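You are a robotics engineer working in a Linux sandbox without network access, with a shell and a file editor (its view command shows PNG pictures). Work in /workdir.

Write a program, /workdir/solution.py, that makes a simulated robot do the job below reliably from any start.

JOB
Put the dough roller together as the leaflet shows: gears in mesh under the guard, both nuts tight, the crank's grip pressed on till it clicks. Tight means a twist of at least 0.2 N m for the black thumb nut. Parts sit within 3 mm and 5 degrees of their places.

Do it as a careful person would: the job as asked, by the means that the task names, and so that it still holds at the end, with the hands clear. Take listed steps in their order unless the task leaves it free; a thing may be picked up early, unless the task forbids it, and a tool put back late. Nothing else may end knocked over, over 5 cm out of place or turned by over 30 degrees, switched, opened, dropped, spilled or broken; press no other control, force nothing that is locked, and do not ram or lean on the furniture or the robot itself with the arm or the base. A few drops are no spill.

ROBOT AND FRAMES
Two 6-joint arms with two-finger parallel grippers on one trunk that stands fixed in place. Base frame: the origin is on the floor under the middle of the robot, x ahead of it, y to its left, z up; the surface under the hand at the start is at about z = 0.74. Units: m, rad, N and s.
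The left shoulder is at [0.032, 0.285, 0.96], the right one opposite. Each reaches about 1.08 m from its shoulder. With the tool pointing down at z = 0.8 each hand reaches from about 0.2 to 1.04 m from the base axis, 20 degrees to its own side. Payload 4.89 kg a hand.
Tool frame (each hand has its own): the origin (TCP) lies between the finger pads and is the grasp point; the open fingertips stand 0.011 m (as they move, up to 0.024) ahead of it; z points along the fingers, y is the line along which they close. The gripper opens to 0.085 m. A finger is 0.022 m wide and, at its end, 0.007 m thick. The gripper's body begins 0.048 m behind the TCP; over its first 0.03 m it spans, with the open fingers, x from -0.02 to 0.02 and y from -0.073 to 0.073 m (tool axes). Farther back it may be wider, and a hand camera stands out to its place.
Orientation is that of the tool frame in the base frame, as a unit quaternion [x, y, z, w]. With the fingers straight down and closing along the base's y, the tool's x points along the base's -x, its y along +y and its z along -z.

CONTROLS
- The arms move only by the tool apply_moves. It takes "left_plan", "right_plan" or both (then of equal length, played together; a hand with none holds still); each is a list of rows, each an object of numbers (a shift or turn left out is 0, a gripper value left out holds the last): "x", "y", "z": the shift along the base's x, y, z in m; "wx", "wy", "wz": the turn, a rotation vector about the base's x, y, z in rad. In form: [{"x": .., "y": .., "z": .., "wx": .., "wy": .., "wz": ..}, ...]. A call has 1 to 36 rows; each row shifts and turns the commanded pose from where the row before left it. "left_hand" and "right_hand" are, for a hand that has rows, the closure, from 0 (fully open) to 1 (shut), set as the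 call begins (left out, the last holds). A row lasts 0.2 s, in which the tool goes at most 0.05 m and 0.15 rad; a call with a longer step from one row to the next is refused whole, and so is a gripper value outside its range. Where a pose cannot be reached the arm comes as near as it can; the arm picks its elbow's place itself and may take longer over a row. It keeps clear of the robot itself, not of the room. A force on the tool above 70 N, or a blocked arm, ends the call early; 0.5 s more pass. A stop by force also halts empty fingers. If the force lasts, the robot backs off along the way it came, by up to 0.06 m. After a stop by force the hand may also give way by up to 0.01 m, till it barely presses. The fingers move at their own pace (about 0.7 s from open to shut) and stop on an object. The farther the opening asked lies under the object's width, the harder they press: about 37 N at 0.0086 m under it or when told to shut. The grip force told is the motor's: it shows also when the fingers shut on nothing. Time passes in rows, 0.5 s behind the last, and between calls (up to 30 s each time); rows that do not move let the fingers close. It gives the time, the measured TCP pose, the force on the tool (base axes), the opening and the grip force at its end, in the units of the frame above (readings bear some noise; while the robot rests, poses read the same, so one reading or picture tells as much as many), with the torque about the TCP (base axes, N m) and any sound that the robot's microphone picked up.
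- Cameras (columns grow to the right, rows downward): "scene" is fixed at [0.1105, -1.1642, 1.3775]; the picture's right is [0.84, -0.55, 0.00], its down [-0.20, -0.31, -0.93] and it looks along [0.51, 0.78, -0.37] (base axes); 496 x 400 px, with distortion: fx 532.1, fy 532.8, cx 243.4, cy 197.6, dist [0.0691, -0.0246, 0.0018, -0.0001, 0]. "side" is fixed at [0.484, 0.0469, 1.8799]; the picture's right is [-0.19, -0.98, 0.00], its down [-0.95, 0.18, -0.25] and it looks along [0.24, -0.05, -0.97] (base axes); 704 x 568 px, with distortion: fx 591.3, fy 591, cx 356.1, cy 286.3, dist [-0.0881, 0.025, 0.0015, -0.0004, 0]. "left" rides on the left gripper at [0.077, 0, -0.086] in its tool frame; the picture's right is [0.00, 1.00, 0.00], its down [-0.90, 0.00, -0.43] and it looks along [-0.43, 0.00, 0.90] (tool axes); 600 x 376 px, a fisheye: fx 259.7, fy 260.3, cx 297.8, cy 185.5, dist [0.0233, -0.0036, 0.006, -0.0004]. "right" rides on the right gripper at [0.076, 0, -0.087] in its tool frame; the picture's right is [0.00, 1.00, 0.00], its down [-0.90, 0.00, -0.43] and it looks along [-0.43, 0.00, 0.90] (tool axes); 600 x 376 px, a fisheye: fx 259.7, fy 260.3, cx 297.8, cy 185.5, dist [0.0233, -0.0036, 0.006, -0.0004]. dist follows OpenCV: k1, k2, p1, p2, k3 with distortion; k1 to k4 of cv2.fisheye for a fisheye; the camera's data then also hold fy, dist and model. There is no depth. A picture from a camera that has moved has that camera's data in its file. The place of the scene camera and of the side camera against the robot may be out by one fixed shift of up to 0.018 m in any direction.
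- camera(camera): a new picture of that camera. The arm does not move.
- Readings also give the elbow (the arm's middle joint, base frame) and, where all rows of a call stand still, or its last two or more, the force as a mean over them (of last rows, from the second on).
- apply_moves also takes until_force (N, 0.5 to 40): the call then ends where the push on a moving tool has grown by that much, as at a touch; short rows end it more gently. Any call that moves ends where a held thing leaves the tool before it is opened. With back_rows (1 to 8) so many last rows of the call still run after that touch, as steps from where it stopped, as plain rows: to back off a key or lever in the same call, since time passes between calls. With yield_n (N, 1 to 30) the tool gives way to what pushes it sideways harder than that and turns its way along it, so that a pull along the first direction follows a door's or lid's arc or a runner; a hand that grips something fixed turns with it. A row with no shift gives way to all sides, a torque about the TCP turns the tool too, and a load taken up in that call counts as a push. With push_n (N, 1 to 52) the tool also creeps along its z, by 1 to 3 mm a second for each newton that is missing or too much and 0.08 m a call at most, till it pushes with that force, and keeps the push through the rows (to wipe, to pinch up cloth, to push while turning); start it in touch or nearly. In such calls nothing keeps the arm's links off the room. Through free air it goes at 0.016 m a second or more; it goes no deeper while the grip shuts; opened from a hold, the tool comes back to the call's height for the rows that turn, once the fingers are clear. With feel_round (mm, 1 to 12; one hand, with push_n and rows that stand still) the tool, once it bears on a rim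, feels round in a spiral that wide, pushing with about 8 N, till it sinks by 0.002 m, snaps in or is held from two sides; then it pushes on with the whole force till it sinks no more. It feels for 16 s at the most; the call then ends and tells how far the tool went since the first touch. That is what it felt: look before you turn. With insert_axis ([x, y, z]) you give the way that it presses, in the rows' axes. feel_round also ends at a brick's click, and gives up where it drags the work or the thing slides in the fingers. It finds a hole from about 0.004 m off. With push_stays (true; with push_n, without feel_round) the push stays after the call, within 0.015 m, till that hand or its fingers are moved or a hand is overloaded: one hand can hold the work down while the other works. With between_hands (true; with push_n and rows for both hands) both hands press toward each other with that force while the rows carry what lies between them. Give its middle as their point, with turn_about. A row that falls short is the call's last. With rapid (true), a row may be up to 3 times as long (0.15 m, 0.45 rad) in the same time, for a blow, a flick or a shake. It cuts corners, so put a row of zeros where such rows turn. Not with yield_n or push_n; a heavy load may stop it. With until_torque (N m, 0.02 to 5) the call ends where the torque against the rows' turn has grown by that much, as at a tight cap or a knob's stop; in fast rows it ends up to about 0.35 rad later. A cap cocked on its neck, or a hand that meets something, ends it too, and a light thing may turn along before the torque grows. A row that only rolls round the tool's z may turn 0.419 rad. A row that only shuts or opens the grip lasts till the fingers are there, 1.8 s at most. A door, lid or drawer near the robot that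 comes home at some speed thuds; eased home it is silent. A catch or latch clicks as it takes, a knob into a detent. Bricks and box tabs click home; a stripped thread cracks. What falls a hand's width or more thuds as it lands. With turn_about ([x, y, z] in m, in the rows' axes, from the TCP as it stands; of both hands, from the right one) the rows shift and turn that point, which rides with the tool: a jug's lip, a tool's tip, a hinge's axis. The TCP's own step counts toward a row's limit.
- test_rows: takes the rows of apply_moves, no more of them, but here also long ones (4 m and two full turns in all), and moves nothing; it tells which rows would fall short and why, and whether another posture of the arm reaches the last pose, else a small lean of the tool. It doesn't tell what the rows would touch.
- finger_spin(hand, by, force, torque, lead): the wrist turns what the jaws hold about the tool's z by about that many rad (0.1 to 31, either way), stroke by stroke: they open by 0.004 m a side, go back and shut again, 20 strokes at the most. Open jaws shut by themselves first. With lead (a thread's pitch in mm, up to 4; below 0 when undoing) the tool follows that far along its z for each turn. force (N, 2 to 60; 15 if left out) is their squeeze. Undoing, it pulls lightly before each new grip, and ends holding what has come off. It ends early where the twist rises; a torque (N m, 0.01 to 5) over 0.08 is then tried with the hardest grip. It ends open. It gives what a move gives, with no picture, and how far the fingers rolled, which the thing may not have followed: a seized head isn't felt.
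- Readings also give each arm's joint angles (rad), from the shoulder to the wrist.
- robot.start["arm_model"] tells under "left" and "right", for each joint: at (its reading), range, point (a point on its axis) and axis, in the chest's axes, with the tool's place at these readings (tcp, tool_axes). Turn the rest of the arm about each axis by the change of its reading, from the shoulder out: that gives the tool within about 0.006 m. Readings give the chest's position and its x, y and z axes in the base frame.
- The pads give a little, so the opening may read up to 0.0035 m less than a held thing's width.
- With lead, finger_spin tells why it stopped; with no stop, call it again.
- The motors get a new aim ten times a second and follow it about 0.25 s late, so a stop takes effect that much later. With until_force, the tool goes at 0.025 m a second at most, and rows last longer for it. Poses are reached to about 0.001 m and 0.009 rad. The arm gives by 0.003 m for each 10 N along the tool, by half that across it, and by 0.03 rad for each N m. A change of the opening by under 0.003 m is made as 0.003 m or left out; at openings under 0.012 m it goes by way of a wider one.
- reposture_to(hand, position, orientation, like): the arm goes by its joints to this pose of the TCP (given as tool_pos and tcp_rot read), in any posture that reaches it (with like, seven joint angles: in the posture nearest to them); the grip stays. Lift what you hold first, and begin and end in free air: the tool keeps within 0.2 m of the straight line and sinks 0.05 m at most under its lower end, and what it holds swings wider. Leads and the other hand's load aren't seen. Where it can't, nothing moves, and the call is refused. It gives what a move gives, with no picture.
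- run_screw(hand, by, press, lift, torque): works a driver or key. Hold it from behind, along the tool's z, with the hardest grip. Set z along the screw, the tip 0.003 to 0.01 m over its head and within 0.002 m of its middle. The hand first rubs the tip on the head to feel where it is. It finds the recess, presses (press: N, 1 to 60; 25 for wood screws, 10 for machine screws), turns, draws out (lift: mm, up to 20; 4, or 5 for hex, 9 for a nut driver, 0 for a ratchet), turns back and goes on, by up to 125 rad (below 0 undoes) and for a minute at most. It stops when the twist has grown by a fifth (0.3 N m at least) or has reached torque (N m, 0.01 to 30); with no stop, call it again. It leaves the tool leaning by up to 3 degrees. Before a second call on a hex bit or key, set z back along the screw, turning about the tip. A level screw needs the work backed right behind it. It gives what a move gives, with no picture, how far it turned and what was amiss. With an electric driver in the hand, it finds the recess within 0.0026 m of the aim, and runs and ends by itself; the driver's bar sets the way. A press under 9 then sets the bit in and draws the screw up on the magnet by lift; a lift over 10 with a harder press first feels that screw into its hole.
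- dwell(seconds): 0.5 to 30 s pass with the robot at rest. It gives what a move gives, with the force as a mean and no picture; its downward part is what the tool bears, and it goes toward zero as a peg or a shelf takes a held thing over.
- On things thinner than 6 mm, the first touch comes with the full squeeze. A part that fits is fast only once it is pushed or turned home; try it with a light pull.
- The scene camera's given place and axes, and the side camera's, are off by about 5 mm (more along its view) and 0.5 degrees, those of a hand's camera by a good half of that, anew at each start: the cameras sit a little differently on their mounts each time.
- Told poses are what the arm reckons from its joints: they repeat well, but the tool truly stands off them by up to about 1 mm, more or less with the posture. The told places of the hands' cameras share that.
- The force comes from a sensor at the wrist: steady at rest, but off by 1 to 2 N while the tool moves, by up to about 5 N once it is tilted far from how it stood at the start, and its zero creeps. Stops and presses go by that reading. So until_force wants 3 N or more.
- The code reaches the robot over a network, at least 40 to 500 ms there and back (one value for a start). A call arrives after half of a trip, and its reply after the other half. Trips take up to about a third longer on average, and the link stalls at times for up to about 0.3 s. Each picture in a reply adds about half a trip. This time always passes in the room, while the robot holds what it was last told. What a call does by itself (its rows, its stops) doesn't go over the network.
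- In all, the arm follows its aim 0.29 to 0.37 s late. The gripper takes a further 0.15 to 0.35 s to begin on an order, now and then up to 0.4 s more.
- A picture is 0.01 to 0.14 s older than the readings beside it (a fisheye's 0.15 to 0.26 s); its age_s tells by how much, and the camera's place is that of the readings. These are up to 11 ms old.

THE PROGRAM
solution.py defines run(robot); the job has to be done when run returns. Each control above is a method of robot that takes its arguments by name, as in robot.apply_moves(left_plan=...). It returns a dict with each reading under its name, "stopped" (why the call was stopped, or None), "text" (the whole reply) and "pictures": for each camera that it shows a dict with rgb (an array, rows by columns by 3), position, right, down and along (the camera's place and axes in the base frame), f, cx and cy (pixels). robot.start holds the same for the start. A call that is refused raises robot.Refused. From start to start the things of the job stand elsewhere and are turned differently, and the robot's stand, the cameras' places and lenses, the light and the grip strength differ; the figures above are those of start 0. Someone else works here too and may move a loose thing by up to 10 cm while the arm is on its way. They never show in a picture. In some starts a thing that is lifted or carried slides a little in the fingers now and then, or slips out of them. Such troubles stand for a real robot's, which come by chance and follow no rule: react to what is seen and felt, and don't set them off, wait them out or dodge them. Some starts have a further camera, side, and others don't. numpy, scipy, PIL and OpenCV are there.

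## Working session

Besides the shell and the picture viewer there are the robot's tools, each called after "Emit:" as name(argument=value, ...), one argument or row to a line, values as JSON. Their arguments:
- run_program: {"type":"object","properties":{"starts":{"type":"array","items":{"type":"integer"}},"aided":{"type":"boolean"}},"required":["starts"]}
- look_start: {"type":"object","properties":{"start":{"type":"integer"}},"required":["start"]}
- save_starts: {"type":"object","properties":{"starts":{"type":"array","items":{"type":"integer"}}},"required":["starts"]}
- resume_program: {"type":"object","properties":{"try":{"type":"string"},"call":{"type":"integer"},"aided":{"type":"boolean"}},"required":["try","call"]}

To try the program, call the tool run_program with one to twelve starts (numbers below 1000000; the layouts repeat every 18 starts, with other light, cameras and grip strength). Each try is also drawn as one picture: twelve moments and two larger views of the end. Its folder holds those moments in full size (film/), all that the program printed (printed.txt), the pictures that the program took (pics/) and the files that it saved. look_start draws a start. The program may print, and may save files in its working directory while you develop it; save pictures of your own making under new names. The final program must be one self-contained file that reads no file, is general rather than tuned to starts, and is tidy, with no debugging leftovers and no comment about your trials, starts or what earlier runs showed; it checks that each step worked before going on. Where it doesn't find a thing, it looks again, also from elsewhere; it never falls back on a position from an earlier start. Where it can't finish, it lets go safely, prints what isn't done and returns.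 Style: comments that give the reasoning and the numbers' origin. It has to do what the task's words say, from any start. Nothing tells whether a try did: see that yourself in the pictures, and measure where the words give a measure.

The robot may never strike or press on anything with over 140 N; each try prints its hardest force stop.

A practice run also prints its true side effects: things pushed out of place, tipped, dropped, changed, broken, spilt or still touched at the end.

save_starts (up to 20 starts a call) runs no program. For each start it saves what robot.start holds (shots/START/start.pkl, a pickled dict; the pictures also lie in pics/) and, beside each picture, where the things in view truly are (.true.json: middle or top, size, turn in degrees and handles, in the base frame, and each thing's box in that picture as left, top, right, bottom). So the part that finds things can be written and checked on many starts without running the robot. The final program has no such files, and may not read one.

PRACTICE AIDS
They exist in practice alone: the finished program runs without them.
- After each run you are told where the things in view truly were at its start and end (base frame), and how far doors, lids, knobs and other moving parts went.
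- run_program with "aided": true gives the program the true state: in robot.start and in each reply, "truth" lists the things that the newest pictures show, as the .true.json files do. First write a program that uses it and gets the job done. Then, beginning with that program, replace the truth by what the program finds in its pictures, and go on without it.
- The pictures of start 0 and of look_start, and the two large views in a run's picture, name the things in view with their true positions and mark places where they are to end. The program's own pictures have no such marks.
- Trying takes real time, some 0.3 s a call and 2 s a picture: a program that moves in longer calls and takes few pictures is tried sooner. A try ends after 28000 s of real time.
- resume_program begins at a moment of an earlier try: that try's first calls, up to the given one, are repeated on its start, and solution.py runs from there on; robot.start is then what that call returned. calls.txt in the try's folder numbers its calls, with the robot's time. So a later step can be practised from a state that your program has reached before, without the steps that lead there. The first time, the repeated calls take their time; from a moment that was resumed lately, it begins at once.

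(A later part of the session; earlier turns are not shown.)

```bash
cd /workdir; cat src/q_job.py
```

```text
# ---------------------------------------------------------------------------------------------
# The job
# ---------------------------------------------------------------------------------------------

class Job:
    ATTEMPTS = 12
    # The push (N) at which a loose fit counts as blocked or as seated. Parts slide in the fingers at 19 N.
    SEATING_FORCE = 8.0
    # Half as much again as the job asks for, as the wrist's reading errs by some hundredths (N m).
    NUT_TORQUE = 0.3
    # Push fits take up to 45 N, but the machine slides over the table at about 26 N unless it is held down.
    PRESSING_FORCE, HOLDING_FORCE = 50.0, 30.0
    # How far a part may be from its seat: what the job allows, less the error of the measurement.
    SEAT_DISTANCE, SEAT_ANGLE = 2.5 * MM, 4.0
    # The crank may hang so far (degrees) from straight down: at its grip that makes 2 mm.
    CRANK_ANGLE = 1.7

    def __init__(self, robot):
        self.arms, self.world = Arms(robot), World()
        self.kinds, self.mover = self.world.kinds, Mover(self.arms, self.world)
        self.eyes = Eyes(self.arms, self.world, self.mover)
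        self.handler = Handler(self.arms, self.world, self.mover, self.eyes)
        self.places = leaflet_places(self.kinds)
        self.crank_place, self.grip_place = self.places[-2:]
        self.tight_nuts = []

    def fast(self, place):
        """Whether a part needs no more screwing or pressing. The grip is the only one that snaps."""
        if place is self.grip_place:
            return any("snap" in sound or "click" in sound for sound in self.arms.sounds)
        return place.kind is not self.kinds.nut or place in self.tight_nuts

    def undone(self):
        return [place.name + " (not fast)" * place.filled for place in self.places
                if not (place.filled and self.fast(place))]

    def work(self):
        self.prepare()
        self.persist(Siting(self.handler, self.places).arrange)
        for place in self.places:
            self.persist(self.do, place)
        self.persist(self.review)

    def finish(self):
        """Sets down what is still held, and takes the hands clear."""
        with contextlib.suppress(Setback):
            self.handler.empty_hands()
        for hand in HANDS:
            with contextlib.suppress(Setback):
                if self.handler.keeps(hand):
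                    self.handler.let_go(hand)
                self.mover.park(hand)

    def persist(self, step, *arguments):
        """Repeats a step after a setback, with empty hands and the frame measured anew."""
        used = 0
        while True:
            try:
                if used:
                    self.handler.empty_hands()
                    self.eyes.inspect(self.world.frame)
                return step(*arguments)
            except Setback as setback:
                used += setback.weight
                if used >= self.ATTEMPTS:
                    raise

    def prepare(self):
        for hand in HANDS:
            rise = max(0, Eyes.SURVEY_HEIGHT - self.arms.aim[hand][2, 3])
            self.arms.slide(hand, moved(self.arms.aim[hand], rise * EZ), 0.04)
        self.eyes.take_stock(self.eyes.get_bearings())

    def do(self, place):
        """One step of the leaflet, from wherever an earlier attempt has left it."""
        if place is self.grip_place and place.thing is not None:
            # The crank sits loosely on its hexagon, so a failed attempt with the grip may have taken it off.
            self.do(self.crank_place)
        hand = None if place.filled else self.fill(place)
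        # The hand that has let go of a tall part sees it too steeply to tell how high it stands.
        self.check(place, [self.mover.look(hand)] if hand and place.kind.shape.high[2] < 0.1 else [])
        if not self.fast(place):
            self.check(place, [self.mover.look(self.press_grip() if place is self.grip_place else self.tighten(place))])
        if not self.fast(place):
            if place.kind is self.kinds.nut:
                # So many turns would have taken it home: it is cocked or upside down, and has to come off.
                place.thing.seat, place.thing.fallen = None, True
            raise Setback(f"the {place.kind.name} is not fast")
        if place is self.grip_place:
            self.straighten()

    def review(self):
        """A last look at the parts that the top plate does not lock in."""
        views = self.eyes.views_of(self.world.frame, 3, 0.33, (40, 60))
        for place in self.places[[place.kind for place in self.places].index(self.kinds.guard):]:
            if place.filled:
                self.check(place, views, assurance=0.5)
            else:
                self.do(place)

    def start_of(self, thing, place):
        """The stop at which a part is taken. One that is stuck on its way in comes out the same way."""
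        frame, items = self.world.frame.pose, self.world.items(thing)
        if thing is place.thing and place.engaged(frame):
            return Stop(thing.kind, thing.pose, items, (place.way - place.offset(frame)) @ frame[:3, :3].T)
        return taking_stop(thing, items)

    def fill(self, place):
        """Brings a part to its place, setting it down and taking it anew if need be. Returns the last hand, if any."""
        world = self.world
        if place is self.crank_place and not place.engaged(world.frame.pose):
            # The drive roller turns by some degrees as it settles into its seats.
            place.seat = crank_seat(self.eyes.hexagon_roll())
        if place.thing is None:
            goal = place.stop(world.frame.pose, world.items())
            place.thing = min((thing for thing in world.loose if thing.kind is place.kind),
                              key=lambda thing: plan_carries(self.start_of(thing, place), [goal])[0])
        thing = place.thing
        for _ in range(7):
            self.eyes.inspect(thing)
            if place is self.grip_place and place.engaged(world.frame.pose, place.rest + self.SEAT_DISTANCE):
                # It is on its pin after all, and a pull on it would take the crank off the shaft.
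                thing.seat, thing.fallen = inverse(world.frame.pose) @ thing.pose, False
                return None
            start, goal = self.start_of(thing, place), place.stop(world.frame.pose, world.items(thing))
            carry = self.handler.plan(thing, start, goal)
            if carry is None:
                self.make_room(thing, place)
                continue
            _, stop, h, j = carry
            self.handler.take(thing, start, h, j)
            if stop is goal:
                self.fit_in(place, HANDS[h], *goal.choice(h, j))
                return HANDS[h]
            self.handler.set_down(HANDS[h], stop)
        raise Setback(f"the {thing.kind.name} does not come to lie as it should")

    def make_room(self, thing, place):
        """Sets aside a loose part that bars this one's way to its place. If there is none, or none
        that can be set aside, the part itself is pushed to a more open spot."""
        world, frame = self.world, self.world.frame.pose
        spots = np.array([thing.middle, (frame @ place.seat)[:3, 3]])[:, :2]
        gaps = {other: np.linalg.norm(spots - other.middle[:2], axis=1).min() - other.kind.shape.radius
                for other in world.loose if other is not thing}
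        near = [other for other in sorted(gaps, key=gaps.get) if gaps[other] < 0.2]
        room = Shape([box(-120, 120, -120, 120, 0, 100)], step=500)
        for count, other in enumerate(near, 1):
            items = world.items(thing, *near[:count])
            if self.handler.plan(thing, taking_stop(thing, items), place.stop(frame, items)):
                if self.handler.set_aside(other, [(room, shift(x, y, FLOOR)) for x, y in spots]):
                    return
                break
        self.handler.nudge(thing)

    def fit_in(self, place, hand, target, play):
        """Lines the held part up by sight, puts it home and lets go."""
        # The variant of the seat, under the part's symmetry, that the plan chose.
        variant = inverse(self.world.frame.pose @ place.seat) @ target

        def tool_for(off, twist=offset()):
            seat = moved(twisted(place.seat, twist), off)
            return self.world.frame.pose @ seat @ variant @ inverse(self.mover.loads[hand][1])

        self.mover.go(hand, tool_for(place.way[0]))
        self.arms.sounds.clear()
        try:
            self.line_up(place, hand, functools.partial(tool_for, place.way[0]), tool_for(0))
            self.handler.guarded(hand, tool_for(place.way[1]))
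            self.enter(place, hand, tool_for)
        except Setback:
            if self.handler.keeps(hand):
                self.mover.troubles.append(tool_for(0))
                self.back_out(place, hand)
            raise
        try:
            self.mover.park(OTHER[hand])
            if place.kind is self.kinds.nut:
                self.screw(place, hand)
            if place is self.crank_place:
                view = self.mover.look(hand)
                self.eyes.locate_frame(view)
                self.follow_crank(view)
                self.mover.loads[hand] = place.thing, inverse(view.tool) @ place.thing.pose
                self.hang_crank(hand)
        finally:
            self.handler.release(hand, play)
            place.thing.seat = inverse(self.world.frame.pose) @ place.thing.pose

    def back_out(self, place, hand):
        """Draws a held part straight off its place, far enough that no end of it stays caught if it has swung."""
        thing, in_hand = self.mover.loads[hand]
        frame, tool = self.world.frame.pose, self.arms.aim[hand]
        thing.pose = tool @ in_hand
        rest = max(place.way[0] @ place.out, place.way[-1] @ place.out + 0.025) - place.offset(frame) @ place.out
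        self.arms.slide(hand, moved(tool, max(rest, 0) * frame[:3, :3] @ place.out), 0.005)

    def line_up(self, place, hand, wanted, home, twice=False):
        """Measures frame and part in one picture, and moves the tool to the pose that wanted() then gives.
        The other hand may look too; it keeps clear of this one's way home."""
        for count in range(3):
            view = self.mover.look(hand)
            self.eyes.locate_frame(view)
            self.eyes.locate_held(hand, view, home, twice and count == 0)
            in_hand = self.mover.loads[hand][1]
            slide, swing = gap_between(in_hand @ place.kind.grasps[self.handler.grasps[hand]], np.eye(4))
            # Beyond this the pads have too little of it to push it home.
            if slide > 0.016 or swing > 15:
                raise Setback(f"the {place.kind.name} has slid too far in the fingers")
            if place is self.grip_place:
                self.follow_crank(view)
                if self.eyes.refutes(view, self.crank_place.thing):
                    raise Setback("the crank is not on its shaft")
            corners = apply(in_hand, place.kind.shape.corners)
            miss = np.abs(apply(wanted(), corners) - apply(view.tool, corners)).max()
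            stopped = miss > 0.25 * MM and self.arms.settle(hand, wanted(), corners[:, 2].max())
            if stopped:
                raise Setback(stopped)
            if miss < 2 * MM:
                return

    def enter(self, place, hand, tool_for):
        """Feels the part in from the last point of its way. Where it is blocked, it looks from the
        side too, and then tries beside. Level fits lie across the own camera's view, so they always do."""
        for count, twist in enumerate(itertools.chain([offset()] * 2, itertools.islice(place.tries, 8))):
            self.line_up(place, hand, functools.partial(tool_for, place.way[-1], twist), tool_for(0),
                         twice=count > 0 or place.out[2] < 0.5)
            self.arms.slide(hand, tool_for(-3 * MM * place.out, twist), 1 * MM, until_force=self.SEATING_FORCE)
            if not self.handler.holds(hand):
                raise Setback(f"the {place.kind.name} has slipped")
            # The arm gives under the push, and the stop leaves the tool where it barely presses.
            short = (self.arms.tool(hand) - tool_for(0, twist))[:3, 3] @ self.world.frame.pose[:3, :3] @ place.out
            L('  enter', twist[:4] * 1e3, round(short * 1e3, 1))  #DBG
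            if short < place.rest + self.SEAT_DISTANCE:
                return
            # Somewhat farther back than before, as the part may have swung in the fingers.
            self.arms.slide(hand, tool_for(place.way[-1] + 0.01 * place.out, twist), 0.004)
        raise Setback(f"the {place.kind.name} does not go in")

    def screw(self, place, hand):
        """Runs a nut down its stud until it is tight. One call of the control makes up to five turns."""
        for _ in range(6):
            stopped = self.arms.call("finger_spin", [hand], hand=hand, by=31, lead=1.0, torque=self.NUT_TORQUE)
            L('  screw', (inverse(self.world.frame.pose @ place.seat) @ self.arms.tool(hand) @ self.mover.loads[hand][1])[:3, 3] * 1e3)  #DBG
            if "rose to the torque" in str(stopped):
                self.tight_nuts.append(place)
            if stopped:
                break
        self.mover.loads[hand] = place.thing, inverse(self.arms.tool(hand)) @ self.world.frame.pose @ place.seat

    @contextlib.contextmanager
    def gripping(self, place):
        """For as long as this lasts, a hand holds a fitted part where it sits."""
        thing, liking = place.thing, functools.partial(place.liking, self.world.frame.pose)
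        stop = Stop(thing.kind, thing.pose, self.world.items(thing), (), liking).shun(self.mover.wariness)
        cost, h, j = stop.cheapest()
        if not np.isfinite(cost):
            raise Setback(f"no hand can turn the {thing.kind.name}")
        self.handler.take(thing, stop, h, j)
        try:
            yield HANDS[h]
        finally:
            self.handler.release(HANDS[h], stop.choice(h, j)[1])
            self.world.move(thing, thing.pose)

    def tighten(self, place):
        """Goes on with a nut that is on its stud but not yet tight. Returns the hand."""
        with self.gripping(place) as hand:
            self.screw(place, hand)
        return hand

    def note_roll(self, roll):
        """Notes how far (degrees) the crank is turned from hanging straight down, which sets the grip's place too."""
        crank, grip = self.crank_place, self.grip_place
        crank.seat, grip.seat = crank_seat(roll), crank_seat(roll) @ GRIP_ON_CRANK
        self.world.move(crank.thing, self.world.frame.pose @ crank.seat)

    def follow_crank(self, view):
        self.note_roll(self.eyes.crank_roll(self.crank_place.thing, view))

    def hang_crank(self, hand):
        """Turns the crank, and the rollers with it, until it hangs straight down as in the leaflet."""
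        frame, tool, roll = self.world.frame.pose, self.arms.aim[hand], roll_of(self.crank_place.seat)
        if abs(roll) > self.CRANK_ANGLE:
            # The shaft rolls up its seat by some degrees before it slides, and would roll back by as much.
            beyond = -roll - 7 * np.sign(roll)
            turns = np.r_[np.linspace(0, beyond, 15), np.linspace(beyond, -roll, 4)]
            self.arms.follow({hand: [frame @ round_drive(by) @ inverse(frame) @ tool for by in turns]})
            self.note_roll(0)

    def straighten(self):
        """The press may have turned the crank a little; it is turned back by its grip."""
        for _ in range(3):
            if abs(roll_of(self.crank_place.seat)) > self.CRANK_ANGLE:
                with self.gripping(self.grip_place) as hand:
                    self.hang_crank(hand)
                self.check(self.grip_place, [self.mover.look(hand)])

    def check(self, place, views, assurance=0.0):
        """Makes sure that a part sits at its place. The views' evidence adds to the assurance
        that there already is: one clear view is enough, else more are taken from other sides."""
        thing, frame, expected = place.thing, self.world.frame, place.thing.seat
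        allowed = self.SEAT_DISTANCE + (0 if self.fast(place) else place.rest)
        views, sightings = list(views), [(0.0, expected)]
        for count in range(len(views) + 4):
            if count == len(views):
                views.append(self.eyes.view_of_fitted(thing, views))
            self.eyes.locate_frame(views[count])
            # Once the grip is on, it shows the crank's turn far better than the thin arm does.
            if place is self.crank_place and not self.grip_place.filled:
                self.follow_crank(views[count])
            quality = self.eyes.locate_fitted(thing, views[count], place.likely_seats(expected)) / thing.kind.clarity
            if place is self.grip_place and quality > Eyes.SURE:
                _, y, z = apply(inverse(frame.pose @ DRIVE_SEAT), thing.middle)
                self.note_roll(np.degrees(np.arctan2(y, -z)))
            distance, angle = thing.kind.misfit(thing.seat, place.seat)
            # A wrong pose still reaches a quality of about 0.3.
            if distance < allowed and angle < self.SEAT_ANGLE:
                assurance += max(0, quality - 0.3)
            else:
                assurance -= max(0, quality - 0.5)
                sightings.append((quality, thing.seat))
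            if assurance > 0.6:
                return
            self.world.move(thing, frame.pose @ expected)
        quality, seat = max(sightings, key=lambda sighting: sighting[0])
        thing.pose, thing.seat, thing.fallen = frame.pose @ seat, None, quality < Eyes.SURE
        raise Setback(f"the {thing.kind.name} does not sit at its place")

    def pressing_poses(self):
        """The hand that pushes on the grip, its tool pose, and the other hand's on the machine, or None."""
        frame, items, plans = self.world.frame.pose, self.world.items(), []
        for hand in HANDS:
            push = pressing_stop(frame, self.grip_place.thing.pose, items).shun(self.mover.wariness).only(hand)
            cost, _, j = push.cheapest()
            if np.isfinite(cost):
                tool = push.pose @ PUSH.grasps[j]
                hold = Stop(HOLD_DOWN, frame, items).shun(self.mover.wariness).only(OTHER[hand], joints_for(hand, tool))
                effort, _, k = hold.cheapest()
                plans.append((cost + min(effort, 10), hand, tool, frame @ HOLD_DOWN.grasps[k] if effort < 10 else None))
        if not plans:
            raise Setback("no hand can push on the grip")
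        return min(plans, key=lambda plan: plan[0])[1:]

    @contextlib.contextmanager
    def holding_down(self, hand, tool):
        """For as long as this lasts, the hand's shut fingertips press the machine to the table."""
        self.arms.open_to(hand, 0)
        self.mover.go(hand, tool @ shift(z=-Stop.RUN_IN), alone=False)
        try:
            self.handler.guarded(hand, tool)
            self.arms.follow({hand: [tool]}, rest=12, push_n=self.HOLDING_FORCE, push_stays=True)
            yield
        finally:
            self.handler.withdraw(hand, 0)
            self.arms.aim[hand] = self.arms.tool(hand)
            self.mover.park(hand)

    def press_grip(self):
        """Pushes on the grip's end with the shut fingertips, as their friction is too weak for
        the fit, in small steps until it has clicked. Returns the hand."""
        arms, inward = self.arms, self.world.frame.pose[:3, 0]
        hand, tool, hold = self.pressing_poses()
        before = moved(tool, -PUSH_RUN * inward)
        self.mover.park(OTHER[hand])
        arms.open_to(hand, 0)
        self.mover.go(hand, before @ shift(z=-Stop.RUN_IN))
        try:
            self.handler.guarded(hand, before)
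            with contextlib.nullcontext() if hold is None else self.holding_down(OTHER[hand], hold):
                idle = arms.force(hand)
                arms.slide(hand, moved(tool, 0.016 * inward), 1.5 * MM, until_force=6)
                # Each step adds some 2.5 N. Two more follow the click, to take the grip fully home.
                # The tool gives way by 5 mm at most; if it goes farther, the machine slides.
                touch, extra = arms.tool(hand), 2
                for _ in range(30):
                    L('  push', round((idle - arms.force(hand)) @ inward, 1), (arms.tool(hand) - tool)[:3, 3] @ self.world.frame.pose[:3, :3] * 1e3, arms.force(OTHER[hand]), self.fast(self.grip_place))  #DBG
                    extra -= self.fast(self.grip_place)
                    if (extra < 0 or (idle - arms.force(hand)) @ inward > self.PRESSING_FORCE
                            or (arms.tool(hand) - touch)[:3, 3] @ inward > 0.012):
                        break
                    arms.slide(hand, moved(arms.aim[hand], 1.2 * MM * inward))
                arms.slide(hand, before, 0.004)
        finally:
            arms.slide(hand, before, 0.004)
            self.handler.withdraw(hand, 0.05)
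        return hand


def run(robot):
    job = Job(robot)
    try:
        job.work()
    except Setback as setback:
        print(f"Stopped: {setback}. Not done: {', '.join(job.undone()) or 'the last look at the whole'}.")
    else:
        print("The dough roller is put together.")
    finally:
        job.finish()
```

```bash
cd /workdir; cat src/m_eyes.py src/o_places.py
```

```text
# ---------------------------------------------------------------------------------------------
# Looking
# ---------------------------------------------------------------------------------------------

class Eyes:
    """Finds the things, and measures them from close by."""

    # Each hand's looks over its own half of the table: x, |y|, and the tool's lean and roll.
    SURVEY = ((0.42, 0.42, 0, 0), (0.62, 0.46, 0, -70), (0.78, 0.38, 15, -130),
              (0.78, 0.1, 15, 140), (0.62, 0.12, 0, 60), (0.42, 0.1, 0, 0))
    # At this height the fingers pass well over the leaflet.
    SURVEY_HEIGHT = 1.12
    # Shares of a kind's clarity: above SURE it is the real thing, below DOUBTFUL it is not,
    # and from close by LIKELY is enough.
    SURE, LIKELY, DOUBTFUL = 0.75, 0.6, 0.4

    def __init__(self, arms, world, mover):
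        self.arms, self.world, self.mover, self.kinds = arms, world, mover, world.kinds

    def _survey(self, attempt):
        views = []
        for hand, (x, y, lean, roll) in itertools.product(HANDS, self.SURVEY):
            tool = shift(x, -y, self.SURVEY_HEIGHT) @ turn(EY, -lean) @ turn(EZ, -roll - 70 * attempt) @ DOWN
            with contextlib.suppress(Setback):
                self.mover.go(hand, MIRROR[hand] @ tool @ MIRROR[hand])
                views.append(self.mover.look(hand))
        return views

    def _beside_frame(self, attempt):
        """Steep views of the table on both sides of the frame, each time from somewhat elsewhere."""
        views = []
        for side, (x, y) in itertools.product((1, -1), ((-0.12, 0.18), (-0.1, 0.42), (0.14, 0.42), (0.14, 0.18))):
            target = self.world.frame.pose[:3, 3] + (x, side * (y + 0.08 * (attempt % 2)), 0)
            with contextlib.suppress(Setback):
                views.append(self.mover.look_at(target, 0.38, (70 - 10 * attempt, 85), unlike=views[-1:],
                                                through=self.world.things))
        return views

    def views_of(self, thing, count, distance, elevations, hands=HANDS, unlike=()):
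        """Views of a thing by one hand, each from another side."""
        views = []
        through = [thing] + self.world.fitted * (thing is self.world.frame)
        for _ in range(count):
            views.append(self.mover.look_at(thing.middle, distance, elevations, hands, [*unlike, *views], through))
            hands = (views[0].name,)
        return views

    def get_bearings(self):
        """Finds frame and leaflet, and calibrates the cameras on the frame. Returns the views."""
        world, unseen = self.world, self.world.unseen
        for attempt in range(3):
            world.things, world.unseen = [], unseen
            self.arms.mounts.update({hand: np.eye(4) for hand in HANDS})
            views = self._survey(attempt)
            for kind in (self.kinds.frame, self.kinds.leaflet):
                found = world.search(kind, Overhead(views, FLOOR, *world.AREA), [kind.first_rest], 4)
                world.things += [thing for thing in found[:1] if thing.quality > self.DOUBTFUL * kind.clarity]
            # A leaflet that three surveys do not show is not in the arms' way.
            if world.all(self.kinds.frame) and (world.all(self.kinds.leaflet) or attempt == 2):
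                frame, world.unseen = world.frame, []
                close = [view for hand in HANDS[::-1] for view in self.views_of(frame, 6, 0.33, (40, 60, 80), (hand,))]
                frame.pose = calibrate(frame.kind.shape, frame.pose, close, world.items(frame), self.arms.mounts)
                qualities = [judge(frame.kind, frame.pose, [view], world.items(frame))[0] for view in close]
                if np.percentile(qualities, 20) > self.LIKELY * frame.kind.clarity:
                    return views + close
        raise Setback("the frame is nowhere to be seen")

    def take_stock(self, views):
        """Finds all loose parts, and the boards that some of them lie on."""
        world, kinds = self.world, self.kinds
        for attempt in range(4):
            views = views[-24:] + (self._survey(attempt) if attempt == 2 else []) + self._beside_frame(attempt)
            overhead = Overhead(views, FLOOR, *world.AREA)
            for kind, count in kinds.stock:
                # Only the tall guard topples by itself; for the others that is a late resort.
                rests = [kind.first_rest] + (kind.rests if kind is kinds.guard or attempt > 1 else [])
                for thing in world.search(kind, overhead, rests, count + 3) if len(world.all(kind)) < count else ():
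                    if len(world.all(kind)) < count and thing.quality > self.DOUBTFUL * kind.clarity:
                        world.things.append(thing)
                        if thing.quality < self.SURE * kind.clarity and not self._confirm(thing, rests):
                            world.things.remove(thing)
            missing = [kind.name for kind, count in kinds.stock if len(world.all(kind)) < count]
            if not missing:
                self._tell_rollers(views)
                self._find_boards(overhead)
                world.mark_bounds()
                return
        raise Setback("not found: " + ", ".join(missing))

    def _tell_rollers(self, views):
        """The drive roller is the one that shows more of a hexagon beyond its shaft."""
        def lead(thing):
            others = self.world.items(thing)
            best = best_views(thing.kind, thing.pose, views, others, 8)
            return np.subtract(*(judge(kind, thing.pose, best, others)[1] for kind in (self.kinds.drive, self.kinds.top)))
        max(self.world.all(self.kinds.top), key=lead).kind = self.kinds.drive

    def _find_boards(self, overhead):
        """The boards are mostly hidden, so the parts on them hint at where they are."""
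        world, kinds = self.world, self.kinds
        drive, top, plate = (grounded(world.all(kind)[0].pose) for kind in (kinds.drive, kinds.top, kinds.plate))
        hints = {kinds.rack: [T @ shift(y=y) for T in (drive, top) for y in (-0.036, 0.036)],
                 kinds.board: [plate @ S @ shift(0.045) for S in kinds.plate.turns]}
        for kind, poses in hints.items():
            world.things += world.search(kind, overhead, [kind.first_rest], 2, hints=map(grounded, poses))[:1]

    def _close_views(self, thing):
        return self.views_of(thing, 2, 0.25 + 0.6 * thing.kind.shape.radius, (50, 70))

    def _confirm(self, thing, rests):
        try:
            return self.measure(thing, self._close_views(thing), 8, rests)
        except Setback:
            return False

    def measure(self, thing, views, off, rests=None):
        """Fits a thing that lies on the table, within off (mm); tells whether the views bear it out."""
        kind, T, rests = thing.kind, thing.pose, rests or [thing.kind.first_rest, *thing.kind.rests]
        if thing is self.world.frame:
            T, rests = grounded(T), ()
        # Earlier views count for no more than one good new one, in case they were misread.
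        T, quality, lead = refine(kind, T, views, self.world.items(thing), off, rests,
                                  4 if thing.fallen else 0.15, min(thing.lead, 30))
        if quality > self.LIKELY * kind.clarity:
            self.world.move(thing, T)
            thing.lead = lead
        return quality > self.LIKELY * kind.clarity

    def _gone(self, thing, views):
        """Whether a thing is missing from its place, as far as the views show that place well."""
        kind, others = thing.kind, self.world.items(thing)
        points = apply(thing.pose, some(kind.patches[0][1], 20))
        views = [view for view in views if view.worth > 0.7 and view.pixels_per_metre(thing.middle) > 600
                 and view.free(points, others).mean() > 0.7]
        return bool(views) and refine(kind, thing.pose, views, others, 3)[1] < self.DOUBTFUL * kind.clarity

    def inspect(self, thing):
        """Measures a thing from close by, and finds whatever has been moved in its neighbourhood."""
        views = [] if thing.fallen else self._close_views(thing)
        if thing.fallen or not self.measure(thing, views, 8):
            views = self.find_again(thing)
        if thing.kind in (self.kinds.drive, self.kinds.top):
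            rolls = np.arange(0, 360 / len(thing.kind.turns), 7.5)
            thing.pose = fit_roll(thing.kind, thing.pose, views, self.world.items(thing), rolls)
        for other in [self.world.frame, *self.world.loose]:
            if other is not thing and self._gone(other, views):
                with contextlib.suppress(Setback):
                    self.find_again(other)

    def find_again(self, thing):
        """Looks for a thing round its last place, then everywhere. Returns close views of it."""
        world, kind, last = self.world, thing.kind, thing.pose
        without, views, thing.lead = [thing] + world.fitted * (thing is world.frame), [], 0

        def search(views, reach):
            area = (thing.middle[:2] - reach, thing.middle[:2] + reach) if reach else world.AREA
            found = world.search(kind, Overhead(views, FLOOR, *area), [kind.first_rest, *kind.rests], 8, without,
                                 [thing.pose], thing.fallen)
            return [other.pose for other in found if other.quality > self.DOUBTFUL * kind.clarity]

        for attempt in range(4):
            if attempt < 2:
                with contextlib.suppress(Setback):
                    views += self.views_of(thing, 3, 0.36, (60, 75, 88), unlike=views)
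            else:
                views = self._survey(attempt) + self._beside_frame(attempt - 2)
            # If the first search was in vain, the part may have been knocked askew.
            thing.fallen |= attempt > 0 and thing is not world.frame
            for T in search(views, 0.3 * (attempt < 2))[:3]:
                world.move(thing, T)
                with contextlib.suppress(Setback):
                    close = self._close_views(thing)
                    if thing.fallen:
                        # Only from close by does it show which of its sides a small part has come to lie on.
                        thing.pose = (search(close + views, kind.shape.radius + 0.05) + [T])[0]
                    if self.measure(thing, close, 8):
                        return close
                world.move(thing, last)
        raise Missing(f"the {kind.name} is nowhere to be seen")

    def hexagon_roll(self):
        """How far (degrees) the drive roller is turned from having a flat of its hexagon on top."""
        world, shape, views = self.world, Shape(hexagon(), step=1), []
        drive, rolls, supports = world.all(self.kinds.drive)[0], np.arange(-30, 30, 1.5), 0
        for distance in (0.19, 0.21, 0.23):
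            target = apply(world.frame.pose @ DRIVE_SEAT, shape.middle + (-0.008, 0, 0))
            views.append(self.mover.look_at(target, distance, (30, 45, 60), unlike=views, through=[drive]))
            # Each view has its own small error of place, so only the turns are pooled.
            self.locate_frame(views[-1])
            others, seat = world.items(drive), world.frame.pose @ DRIVE_SEAT
            poses = [fit(shape, seat @ turn(EX, roll), views[-1:], others, (1.5, 1, 1, 0.01, 0.3, 0.3),
                         (2, 1.5, 1, 0.7), seat[:3, :3]) for roll in rolls]
            supports += np.array([edge_support(shape, T, views[-1], others)[0].sum() for T in poses])
        return rolls[ndimage.gaussian_filter1d(supports, 2, mode="wrap").argmax()]

    def locate_frame(self, view):
        """Corrects the frame's pose to what this camera sees from this posture."""
        frame = self.world.frame
        others = self.world.items(frame)
        samples = len(view.visible_edges(frame.kind.shape, frame.pose, others)[0])
        # Its height and level give by as much as the arm's told pose may be off.
        T = fit(frame.kind.shape, grounded(frame.pose), [view], others, (1.5, 1.5, 0.7, 0.07, 0.07, 0.3), (3, 2, 1, 0.7))
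        matches = judge(frame.kind, T, [view], others)[0] > self.DOUBTFUL * frame.kind.clarity
        # Of some 1000 edge samples, a few do for a correction; it takes more to show that it has gone.
        if samples > 200 and not matches:
            raise Setback("the frame is not where it was")
        if samples > 60 and matches:
            self.world.move(frame, T)

    def _fit_held(self, hand, views):
        """The held part's quality and pose in the views, and whether it may have slid in the fingers."""
        (thing, in_hand), tool = self.mover.loads[hand], views[0].tool
        kind, others = thing.kind, self.world.items(thing) + [self.mover.gripper(hand)]
        pads = shift(z=finger_lead(views[0].opening) - 0.01)

        def fitted(start, give, reaches):
            T = fit(kind.shape, tool @ start, views, others, give, reaches, tool[:3, :3], (inverse(in_hand) @ pads)[:3, 3])
            score = sum(credit(kind, T, view, others) for view in views)
            return score, judge(kind, T, views, others)[0] / kind.clarity, T

        # Between the pads it can shift and swing, but hardly go across them. Only two views fix all of that.
        give = (2, 0.5, 0.7, 1, 2, 1) if len(views) == 1 else (3, 1, 3, 1.5, 5, 1.5)
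        score, quality, T = fitted(in_hand, give, (3, 2, 1, 0.7))
        slides = [pads @ at(x, 0, z) @ turn(EY, swing) @ inverse(pads)
                  for x, z, swing in itertools.product((-6, 0, 6), (0, 5, 10), (-10, 0, 10))]
        rivals, around = [], tool @ in_hand
        # A long slide is followed from one best find to the next.
        for _ in range(3):
            rivals += [fitted(slide @ inverse(tool) @ around, (3, 0.5, 3, 1, 6, 1), (4, 3, 2, 1, 0.7)) for slide in slides]
            last, (best, _, around) = around, max(rivals, key=lambda rival: rival[0])
            if best < score + 10 or kind.misfit(last, around)[0] < 5 * MM:
                break
        _b = max(rivals, key=lambda rival: rival[0])  #DBG
        # With more freedom a fit is always a little better; a slide has to be clearly so by both measures.
        better = [rival for rival in rivals if rival[1] > quality + 0.08]
        plain = [rival for rival in better if rival[0] > score + 10 + 0.05 * abs(score)]
        _b = max(plain or better or [_b], key=lambda rival: rival[0]); L('  HELD', len(views), round(score), round(_b[0]), 'SLID' * bool(plain) or 'doubt' * bool(better), np.r_[1e3, 1e3, 1e3, 57.3, 57.3, 57.3] * (twist_between(T @ shift(*kind.shape.middle), _b[2] @ shift(*kind.shape.middle)) @ np.kron(np.eye(2), tool[:3, :3])), round(quality, 2), round(_b[1], 2))  #DBG
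        _, quality, T = max(plain, key=lambda rival: rival[0], default=(score, quality, T))
        return quality, T, bool(better)

    def _side_view(self, hand, view, bound_for):
        """The other hand's picture of what this one holds. Its camera is aligned on the frame as the
        first view shows that, so that the errors of both arms drop out."""
        frame, thing = self.world.frame, self.mover.loads[hand][0]
        points, postures = apply(thing.pose, thing.kind.spheres[:, :3]), joints_for(hand, np.array([view.tool, bound_for]))
        side = self.mover.look_at(points, 0.2, (20, 35, 50), (OTHER[hand],), [view] * 3, [thing], postures)
        if unit(side.camera[:3, 3] - thing.middle) @ unit(view.camera[:3, 3] - thing.middle) > 0.85:
            raise Setback("the side view is too like the first")
        others = self.world.items(frame) + [self.mover.gripper(hand)]
        T = fit(frame.kind.shape, frame.pose, [side], others, (2, 2, 2, 0.15, 0.15, 0.3), (4, 3, 2, 1, 0.7))
        if judge(frame.kind, T, [side], others)[0] < self.DOUBTFUL * frame.kind.clarity:
            raise Setback("the side view does not show the frame")
        L('  side', side.n, (side.camera[:3, 3] - thing.middle) @ frame.pose[:3, :3] * 1e3, np.r_[1e3, 1e3, 1e3, 57.3, 57.3, 57.3] * twist_between(frame.pose, T))  #DBG
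        side.slack = inverse(side.camera) @ frame.pose @ inverse(T) @ side.camera
        return side

    def locate_held(self, hand, view, bound_for=None, twice=False):
        """Corrects the pose of the held part in the hand: it may have slid or swung between the pads.

        The hand's own camera cannot tell much about shifts along its line of sight. So if asked, or in
        doubt, the other hand looks too, clear of the tool's way to the pose that it is bound_for."""
        thing, _ = self.mover.loads[hand]
        quality, T, slid = self._fit_held(hand, [view])
        if bound_for is not None and (twice or slid or quality < self.LIKELY):
            with contextlib.suppress(Setback):
                quality, T, _ = self._fit_held(hand, [view, self._side_view(hand, view, bound_for)])
        if quality < self.DOUBTFUL:
            raise Setback(f"the {thing.kind.name} does not sit in the hand as it should")
        thing.pose = T
        self.mover.loads[hand] = thing, inverse(view.tool) @ T

    def crank_roll(self, crank, view):
        """How far (degrees) the crank, which sits on its hexagon, is turned from hanging straight down."""
        frame, others = self.world.frame.pose, self.world.items(crank)
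        known = roll_of(inverse(frame) @ crank.pose)
        rivals = [fit(crank.kind.shape, frame @ crank_seat(known + by), [view], others,
                      (0.5, 0.3, 0.3, 4, 0.2, 0.2), (3, 2, 1, 0.7), frame[:3, :3], (0, 0, 0)) for by in range(-9, 10, 3)]
        rolls = np.array([roll_of(inverse(frame) @ T) for T in rivals])
        qualities, weights = np.array([judge(crank.kind, T, [view], others) for T in rivals]).T
        L('  crank', round(known, 1), rolls, weights, qualities.max() / crank.kind.clarity)  #DBG
        # A view that hardly shows the crank's arm changes nothing.
        best = (weights - 0.5 * np.abs(rolls - known)).argmax()
        return rolls[best] if qualities[best] > self.LIKELY * crank.kind.clarity and weights[best] > 10 else known

    def refutes(self, view, thing):
        """Whether many edges that the view ought to show of a thing are missing, even some millimetres off."""
        shape, others = thing.kind.shape, self.world.items(thing)
        T = fit(shape, thing.pose, [view], others, (2, 2, 2, 1, 1, 1), (4, 3, 2, 1))
        return (edge_support(shape, T, view, others)[0] - 0.4).sum() < -30

    def view_of_fitted(self, thing, unlike):
        """A close view of the uppermost piece of a fitted part, from another side than the views in unlike."""
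        corners = apply(thing.pose, thing.kind.shape.corners)
        target = np.r_[thing.middle[:2], corners[:, 2].max()]
        # Low views show a part's height best, but the hand cannot come down to those near the table.
        elevations = (25, 40) if target[2] > FLOOR + 0.1 else (40, 55, 75)
        return self.mover.look_at(target, 0.24, elevations, unlike=unlike, through=[thing])

    def locate_fitted(self, thing, view, seats):
        """Fits a part on the frame, starting from each of the seats; notes the best pose and returns its quality."""
        frame, others = self.world.frame.pose, self.world.items(thing)
        rivals = [frame @ seat for seat in seats]
        # The second fit lets a rival get all the way from a seat that is some millimetres off.
        for reaches in ((3, 2, 1), (1.5, 1, 0.7)):
            rivals = [fit(thing.kind.shape, T, [view], others, (1, 1, 1, 3, 1, 1), reaches, frame[:3, :3]) for T in rivals]
        qualities, weights = np.array([judge(thing.kind, T, [view], others) for T in rivals]).T
        # The first seat is the expected one: another has to be clearly better, the more so if it is turned.
        turns = np.array([gap_between(seat, seats[0])[1] for seat in seats])
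        best = (weights - 3 * (np.arange(len(seats)) > 0) - turns).argmax()
        self.world.move(thing, rivals[best])
        return qualities[best]


# ---------------------------------------------------------------------------------------------
# The leaflet's steps
# ---------------------------------------------------------------------------------------------

def offset(x=0.0, y=0.0, z=0.0, roll=0.0):
    """A twist in the frame's axes from a shift (mm) and a roll (degrees) about the rollers' direction."""
    return np.array([x * MM, y * MM, z * MM, np.radians(roll), 0, 0])


# What to try where a part is blocked. The chamfers catch about 1 mm, and the socket about 3 degrees.
BESIDE = [offset(0.9 * x, 0.9 * y) for x, y in ((1, 0), (-1, 0), (0, 1), (0, -1), (2, 0), (-2, 0), (0, 2), (0, -2))]
BESIDE_END_ON = [offset(0, twist[1] / MM, twist[0] / MM) for twist in BESIDE]
ROLLED = [offset(roll=3.5 * k * s) for k in range(1, 9) for s in (1, -1)]


class Place:
    """Where a part goes and how it gets there, in the frame's axes."""

    def __init__(self, name, kind, seat, way, watch=(0, 0, 0), tries=BESIDE, rest=0):
        """way holds the shifts (mm) from the seat at which the part is lined up by sight; the last is
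        some 4 mm short of its first touch. watch is the side from which the camera sees the fit best.
        rest is how much of the way (mm) may be left when a light push no longer moves the part."""
        self.name, self.kind, self.seat, self.watch = name, kind, seat, np.array(watch)
        self.way, self.tries, self.rest = np.array(way) * MM, itertools.cycle(tries), rest * MM
        self.out = unit(self.way[-1])
        self.thing = None

    @property
    def filled(self):
        return self.thing is not None and self.thing.seat is not None

    def engaged(self, frame, within=np.inf):
        """Whether the part is somewhere on the last stretch of its way in, and within so much of its end."""
        if self.thing is None:
            return False
        off, stretch = self.offset(frame), min(self.way[-1] @ self.out, within)
        return np.linalg.norm(np.cross(off, self.out)) < 0.008 and abs(off @ self.out) < stretch

    def offset(self, frame):
        """The shift of the part's middle from where it belongs."""
        return apply(inverse(frame), self.thing.middle) - apply(self.seat, self.kind.shape.middle)

    def likely_seats(self, like):
        """Where the part may be once it is let go: at its seat, in the turn nearest to like, or short of it."""
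        seat = self.kind.nearest_turn(self.seat, like)
        return [moved(seat, up * self.out) for up in np.arange(0, self.way[-1] @ self.out, 3 * MM)]

    def liking(self, frame, tools):
        return 0.5 * (1 - tools[..., :3, 0] @ frame[:3, :3] @ self.watch)

    def stop(self, frame, items):
        askew = np.where(self.kind.spans < self.kind.widths, np.inf, 0)
        return Stop(self.kind, frame @ self.seat, items, self.way @ frame[:3, :3].T,
                    lambda tools: self.liking(frame, tools) + askew)


class NutPlace(Place):
    def liking(self, frame, tools):
        """The wrist spins a nut about the tool's own axis, so that has to be the stud's."""
        return np.where(tools[..., 2, 2] < -0.999, 0.0, np.inf)


class GripPlace(Place):
    def likely_seats(self, like):
        """A push on the grip may also turn the crank by some degrees."""
        seats = super().likely_seats(like)
        return [round_drive(by) @ seat for by in (0, -3, 3, -6, 6) for seat in seats]


DRIVE_SEAT = at(0, 0, DRIVE_AXIS)
GRIP_ON_CRANK = at(CRANK_THROW, 0, CRANK_THICKNESS)
# Half of the 30 degrees from tooth to tooth: a gap of the top gear faces a tooth of the lower one.
HALF_PITCH = 15


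def crank_seat(roll):
    """The crank on its hexagon, with its socket toward the frame, turned so far from hanging straight down."""
    return DRIVE_SEAT @ turn(EX, roll) @ at(HUB_FACE, 0, 0) @ pose(axes_from(-EX, -EY))


def roll_of(seat):
    """The other way round: how far (degrees) the crank is turned at this seat."""
    return np.degrees(twist_between(crank_seat(0), seat)[3])


def round_drive(degrees):
    """A turn round the drive roller's axis."""
    return DRIVE_SEAT @ turn(EX, degrees) @ inverse(DRIVE_SEAT)


def leaflet_places(kinds):
    """The leaflet's steps 2 to 11 in their order. The ways follow from the measured sizes."""
    def above(*heights):
        return [(0, 0, height) for height in heights]

    ends = ((1, "at the gears' end"), (-1, "at the crank's end"))
    return [
        Place("drive roller", kinds.drive, DRIVE_SEAT, above(115, 17), watch=EX),
        *(Place(f"bronze block {end}", kinds.bronze, at(s * POST_X, 0, BRONZE_FOOT), above(95, 65.5))
          for s, end in ends),
        Place("top roller", kinds.top, at(0, 0, TOP_AXIS) @ turn(EX, HALF_PITCH), above(80, 28), watch=EX,
              tries=ROLLED[4:6] + BESIDE),
        *(Place(f"keeper {end}", kinds.keeper, at(s * POST_X, 0, KEEPER_FOOT), above(60, 29.5)) for s, end in ends),
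        # The guard comes in sideways over its socket, round the gears.
        Place("guard", kinds.guard, at(107.3, 0, GUARD_FOOT), [(40, 0, 25), (0, 0, 18)], watch=EX),
        # Straight over its place, the plate would hide the whole frame from the camera.
        Place("top plate", kinds.plate, at(0, 0, PLATE_FOOT), [(0, 60, 50), (0, 0, 24)]),
        # A nut that has found its stud sinks 3 mm over it before the thread begins.
        *(NutPlace(f"thumb nut {end}", kinds.nut, at(s * POST_X, -s * STUD_Y, NUT_FOOT), above(42, 16), rest=8)
          for s, end in ends),
        *(Place("dough table", kinds.table, at(0, s * 60, TABLE_FOOT), [(0, s * 25, 39), (0, 0, 18)], watch=s * EY)
          for s in (1, -1)),
        Place("crank", kinds.crank, crank_seat(0), [(-50, 0, 0), (-24, 0, 0)],
              tries=ROLLED[:4] + BESIDE_END_ON[:4] + ROLLED[4:]),
        GripPlace("crank's grip", kinds.grip, crank_seat(0) @ GRIP_ON_CRANK, [(-55, 0, 0), (-35, 0, 0)],
                  tries=BESIDE_END_ON, rest=15),
    ]


# On the grip's end, with the fingers' leading edge (11 mm from their middle) just under its axis.
PUSH = Touch([turn(EX, side) @ at(-Touch.SHORT, 0, -3) @ turn(EY, -lean) @ at(-11, 0, 0) @ DOWN @ turn(EZ, roll)
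              for side in range(-45, 46, 15) for lean in range(0, 61, 10) for roll in (0, 180)])


# On the top plate between the nuts, and on the base's free corners at the gears' end.
HOLD_DOWN = Touch([at(x, y, z + Touch.SHORT + 11 * np.sin(np.radians(lean))) @ turn(EZ, side) @ turn(EY, lean)
                   @ DOWN @ turn(EZ, roll)
                   for x, y, z in ((-30, 0, PLATE_FOOT + 8), (40, 0, PLATE_FOOT + 8), (112, 70, BASE_TOP), (112, -70, BASE_TOP))
                   for lean in (0, 12, 24) for side in range(0, 360 if lean else 1, 45) for roll in range(0, 360, 45)])

# The fingertips come to the grip's end along its axis, over this length.
PUSH_RUN = 0.012


def pressing_stop(frame, grip, items):
    return Stop(PUSH, pose(frame[:3, :3], apply(grip, GRIP_LENGTH * MM * EZ)), items, [-PUSH_RUN * frame[:3, 0]])
```

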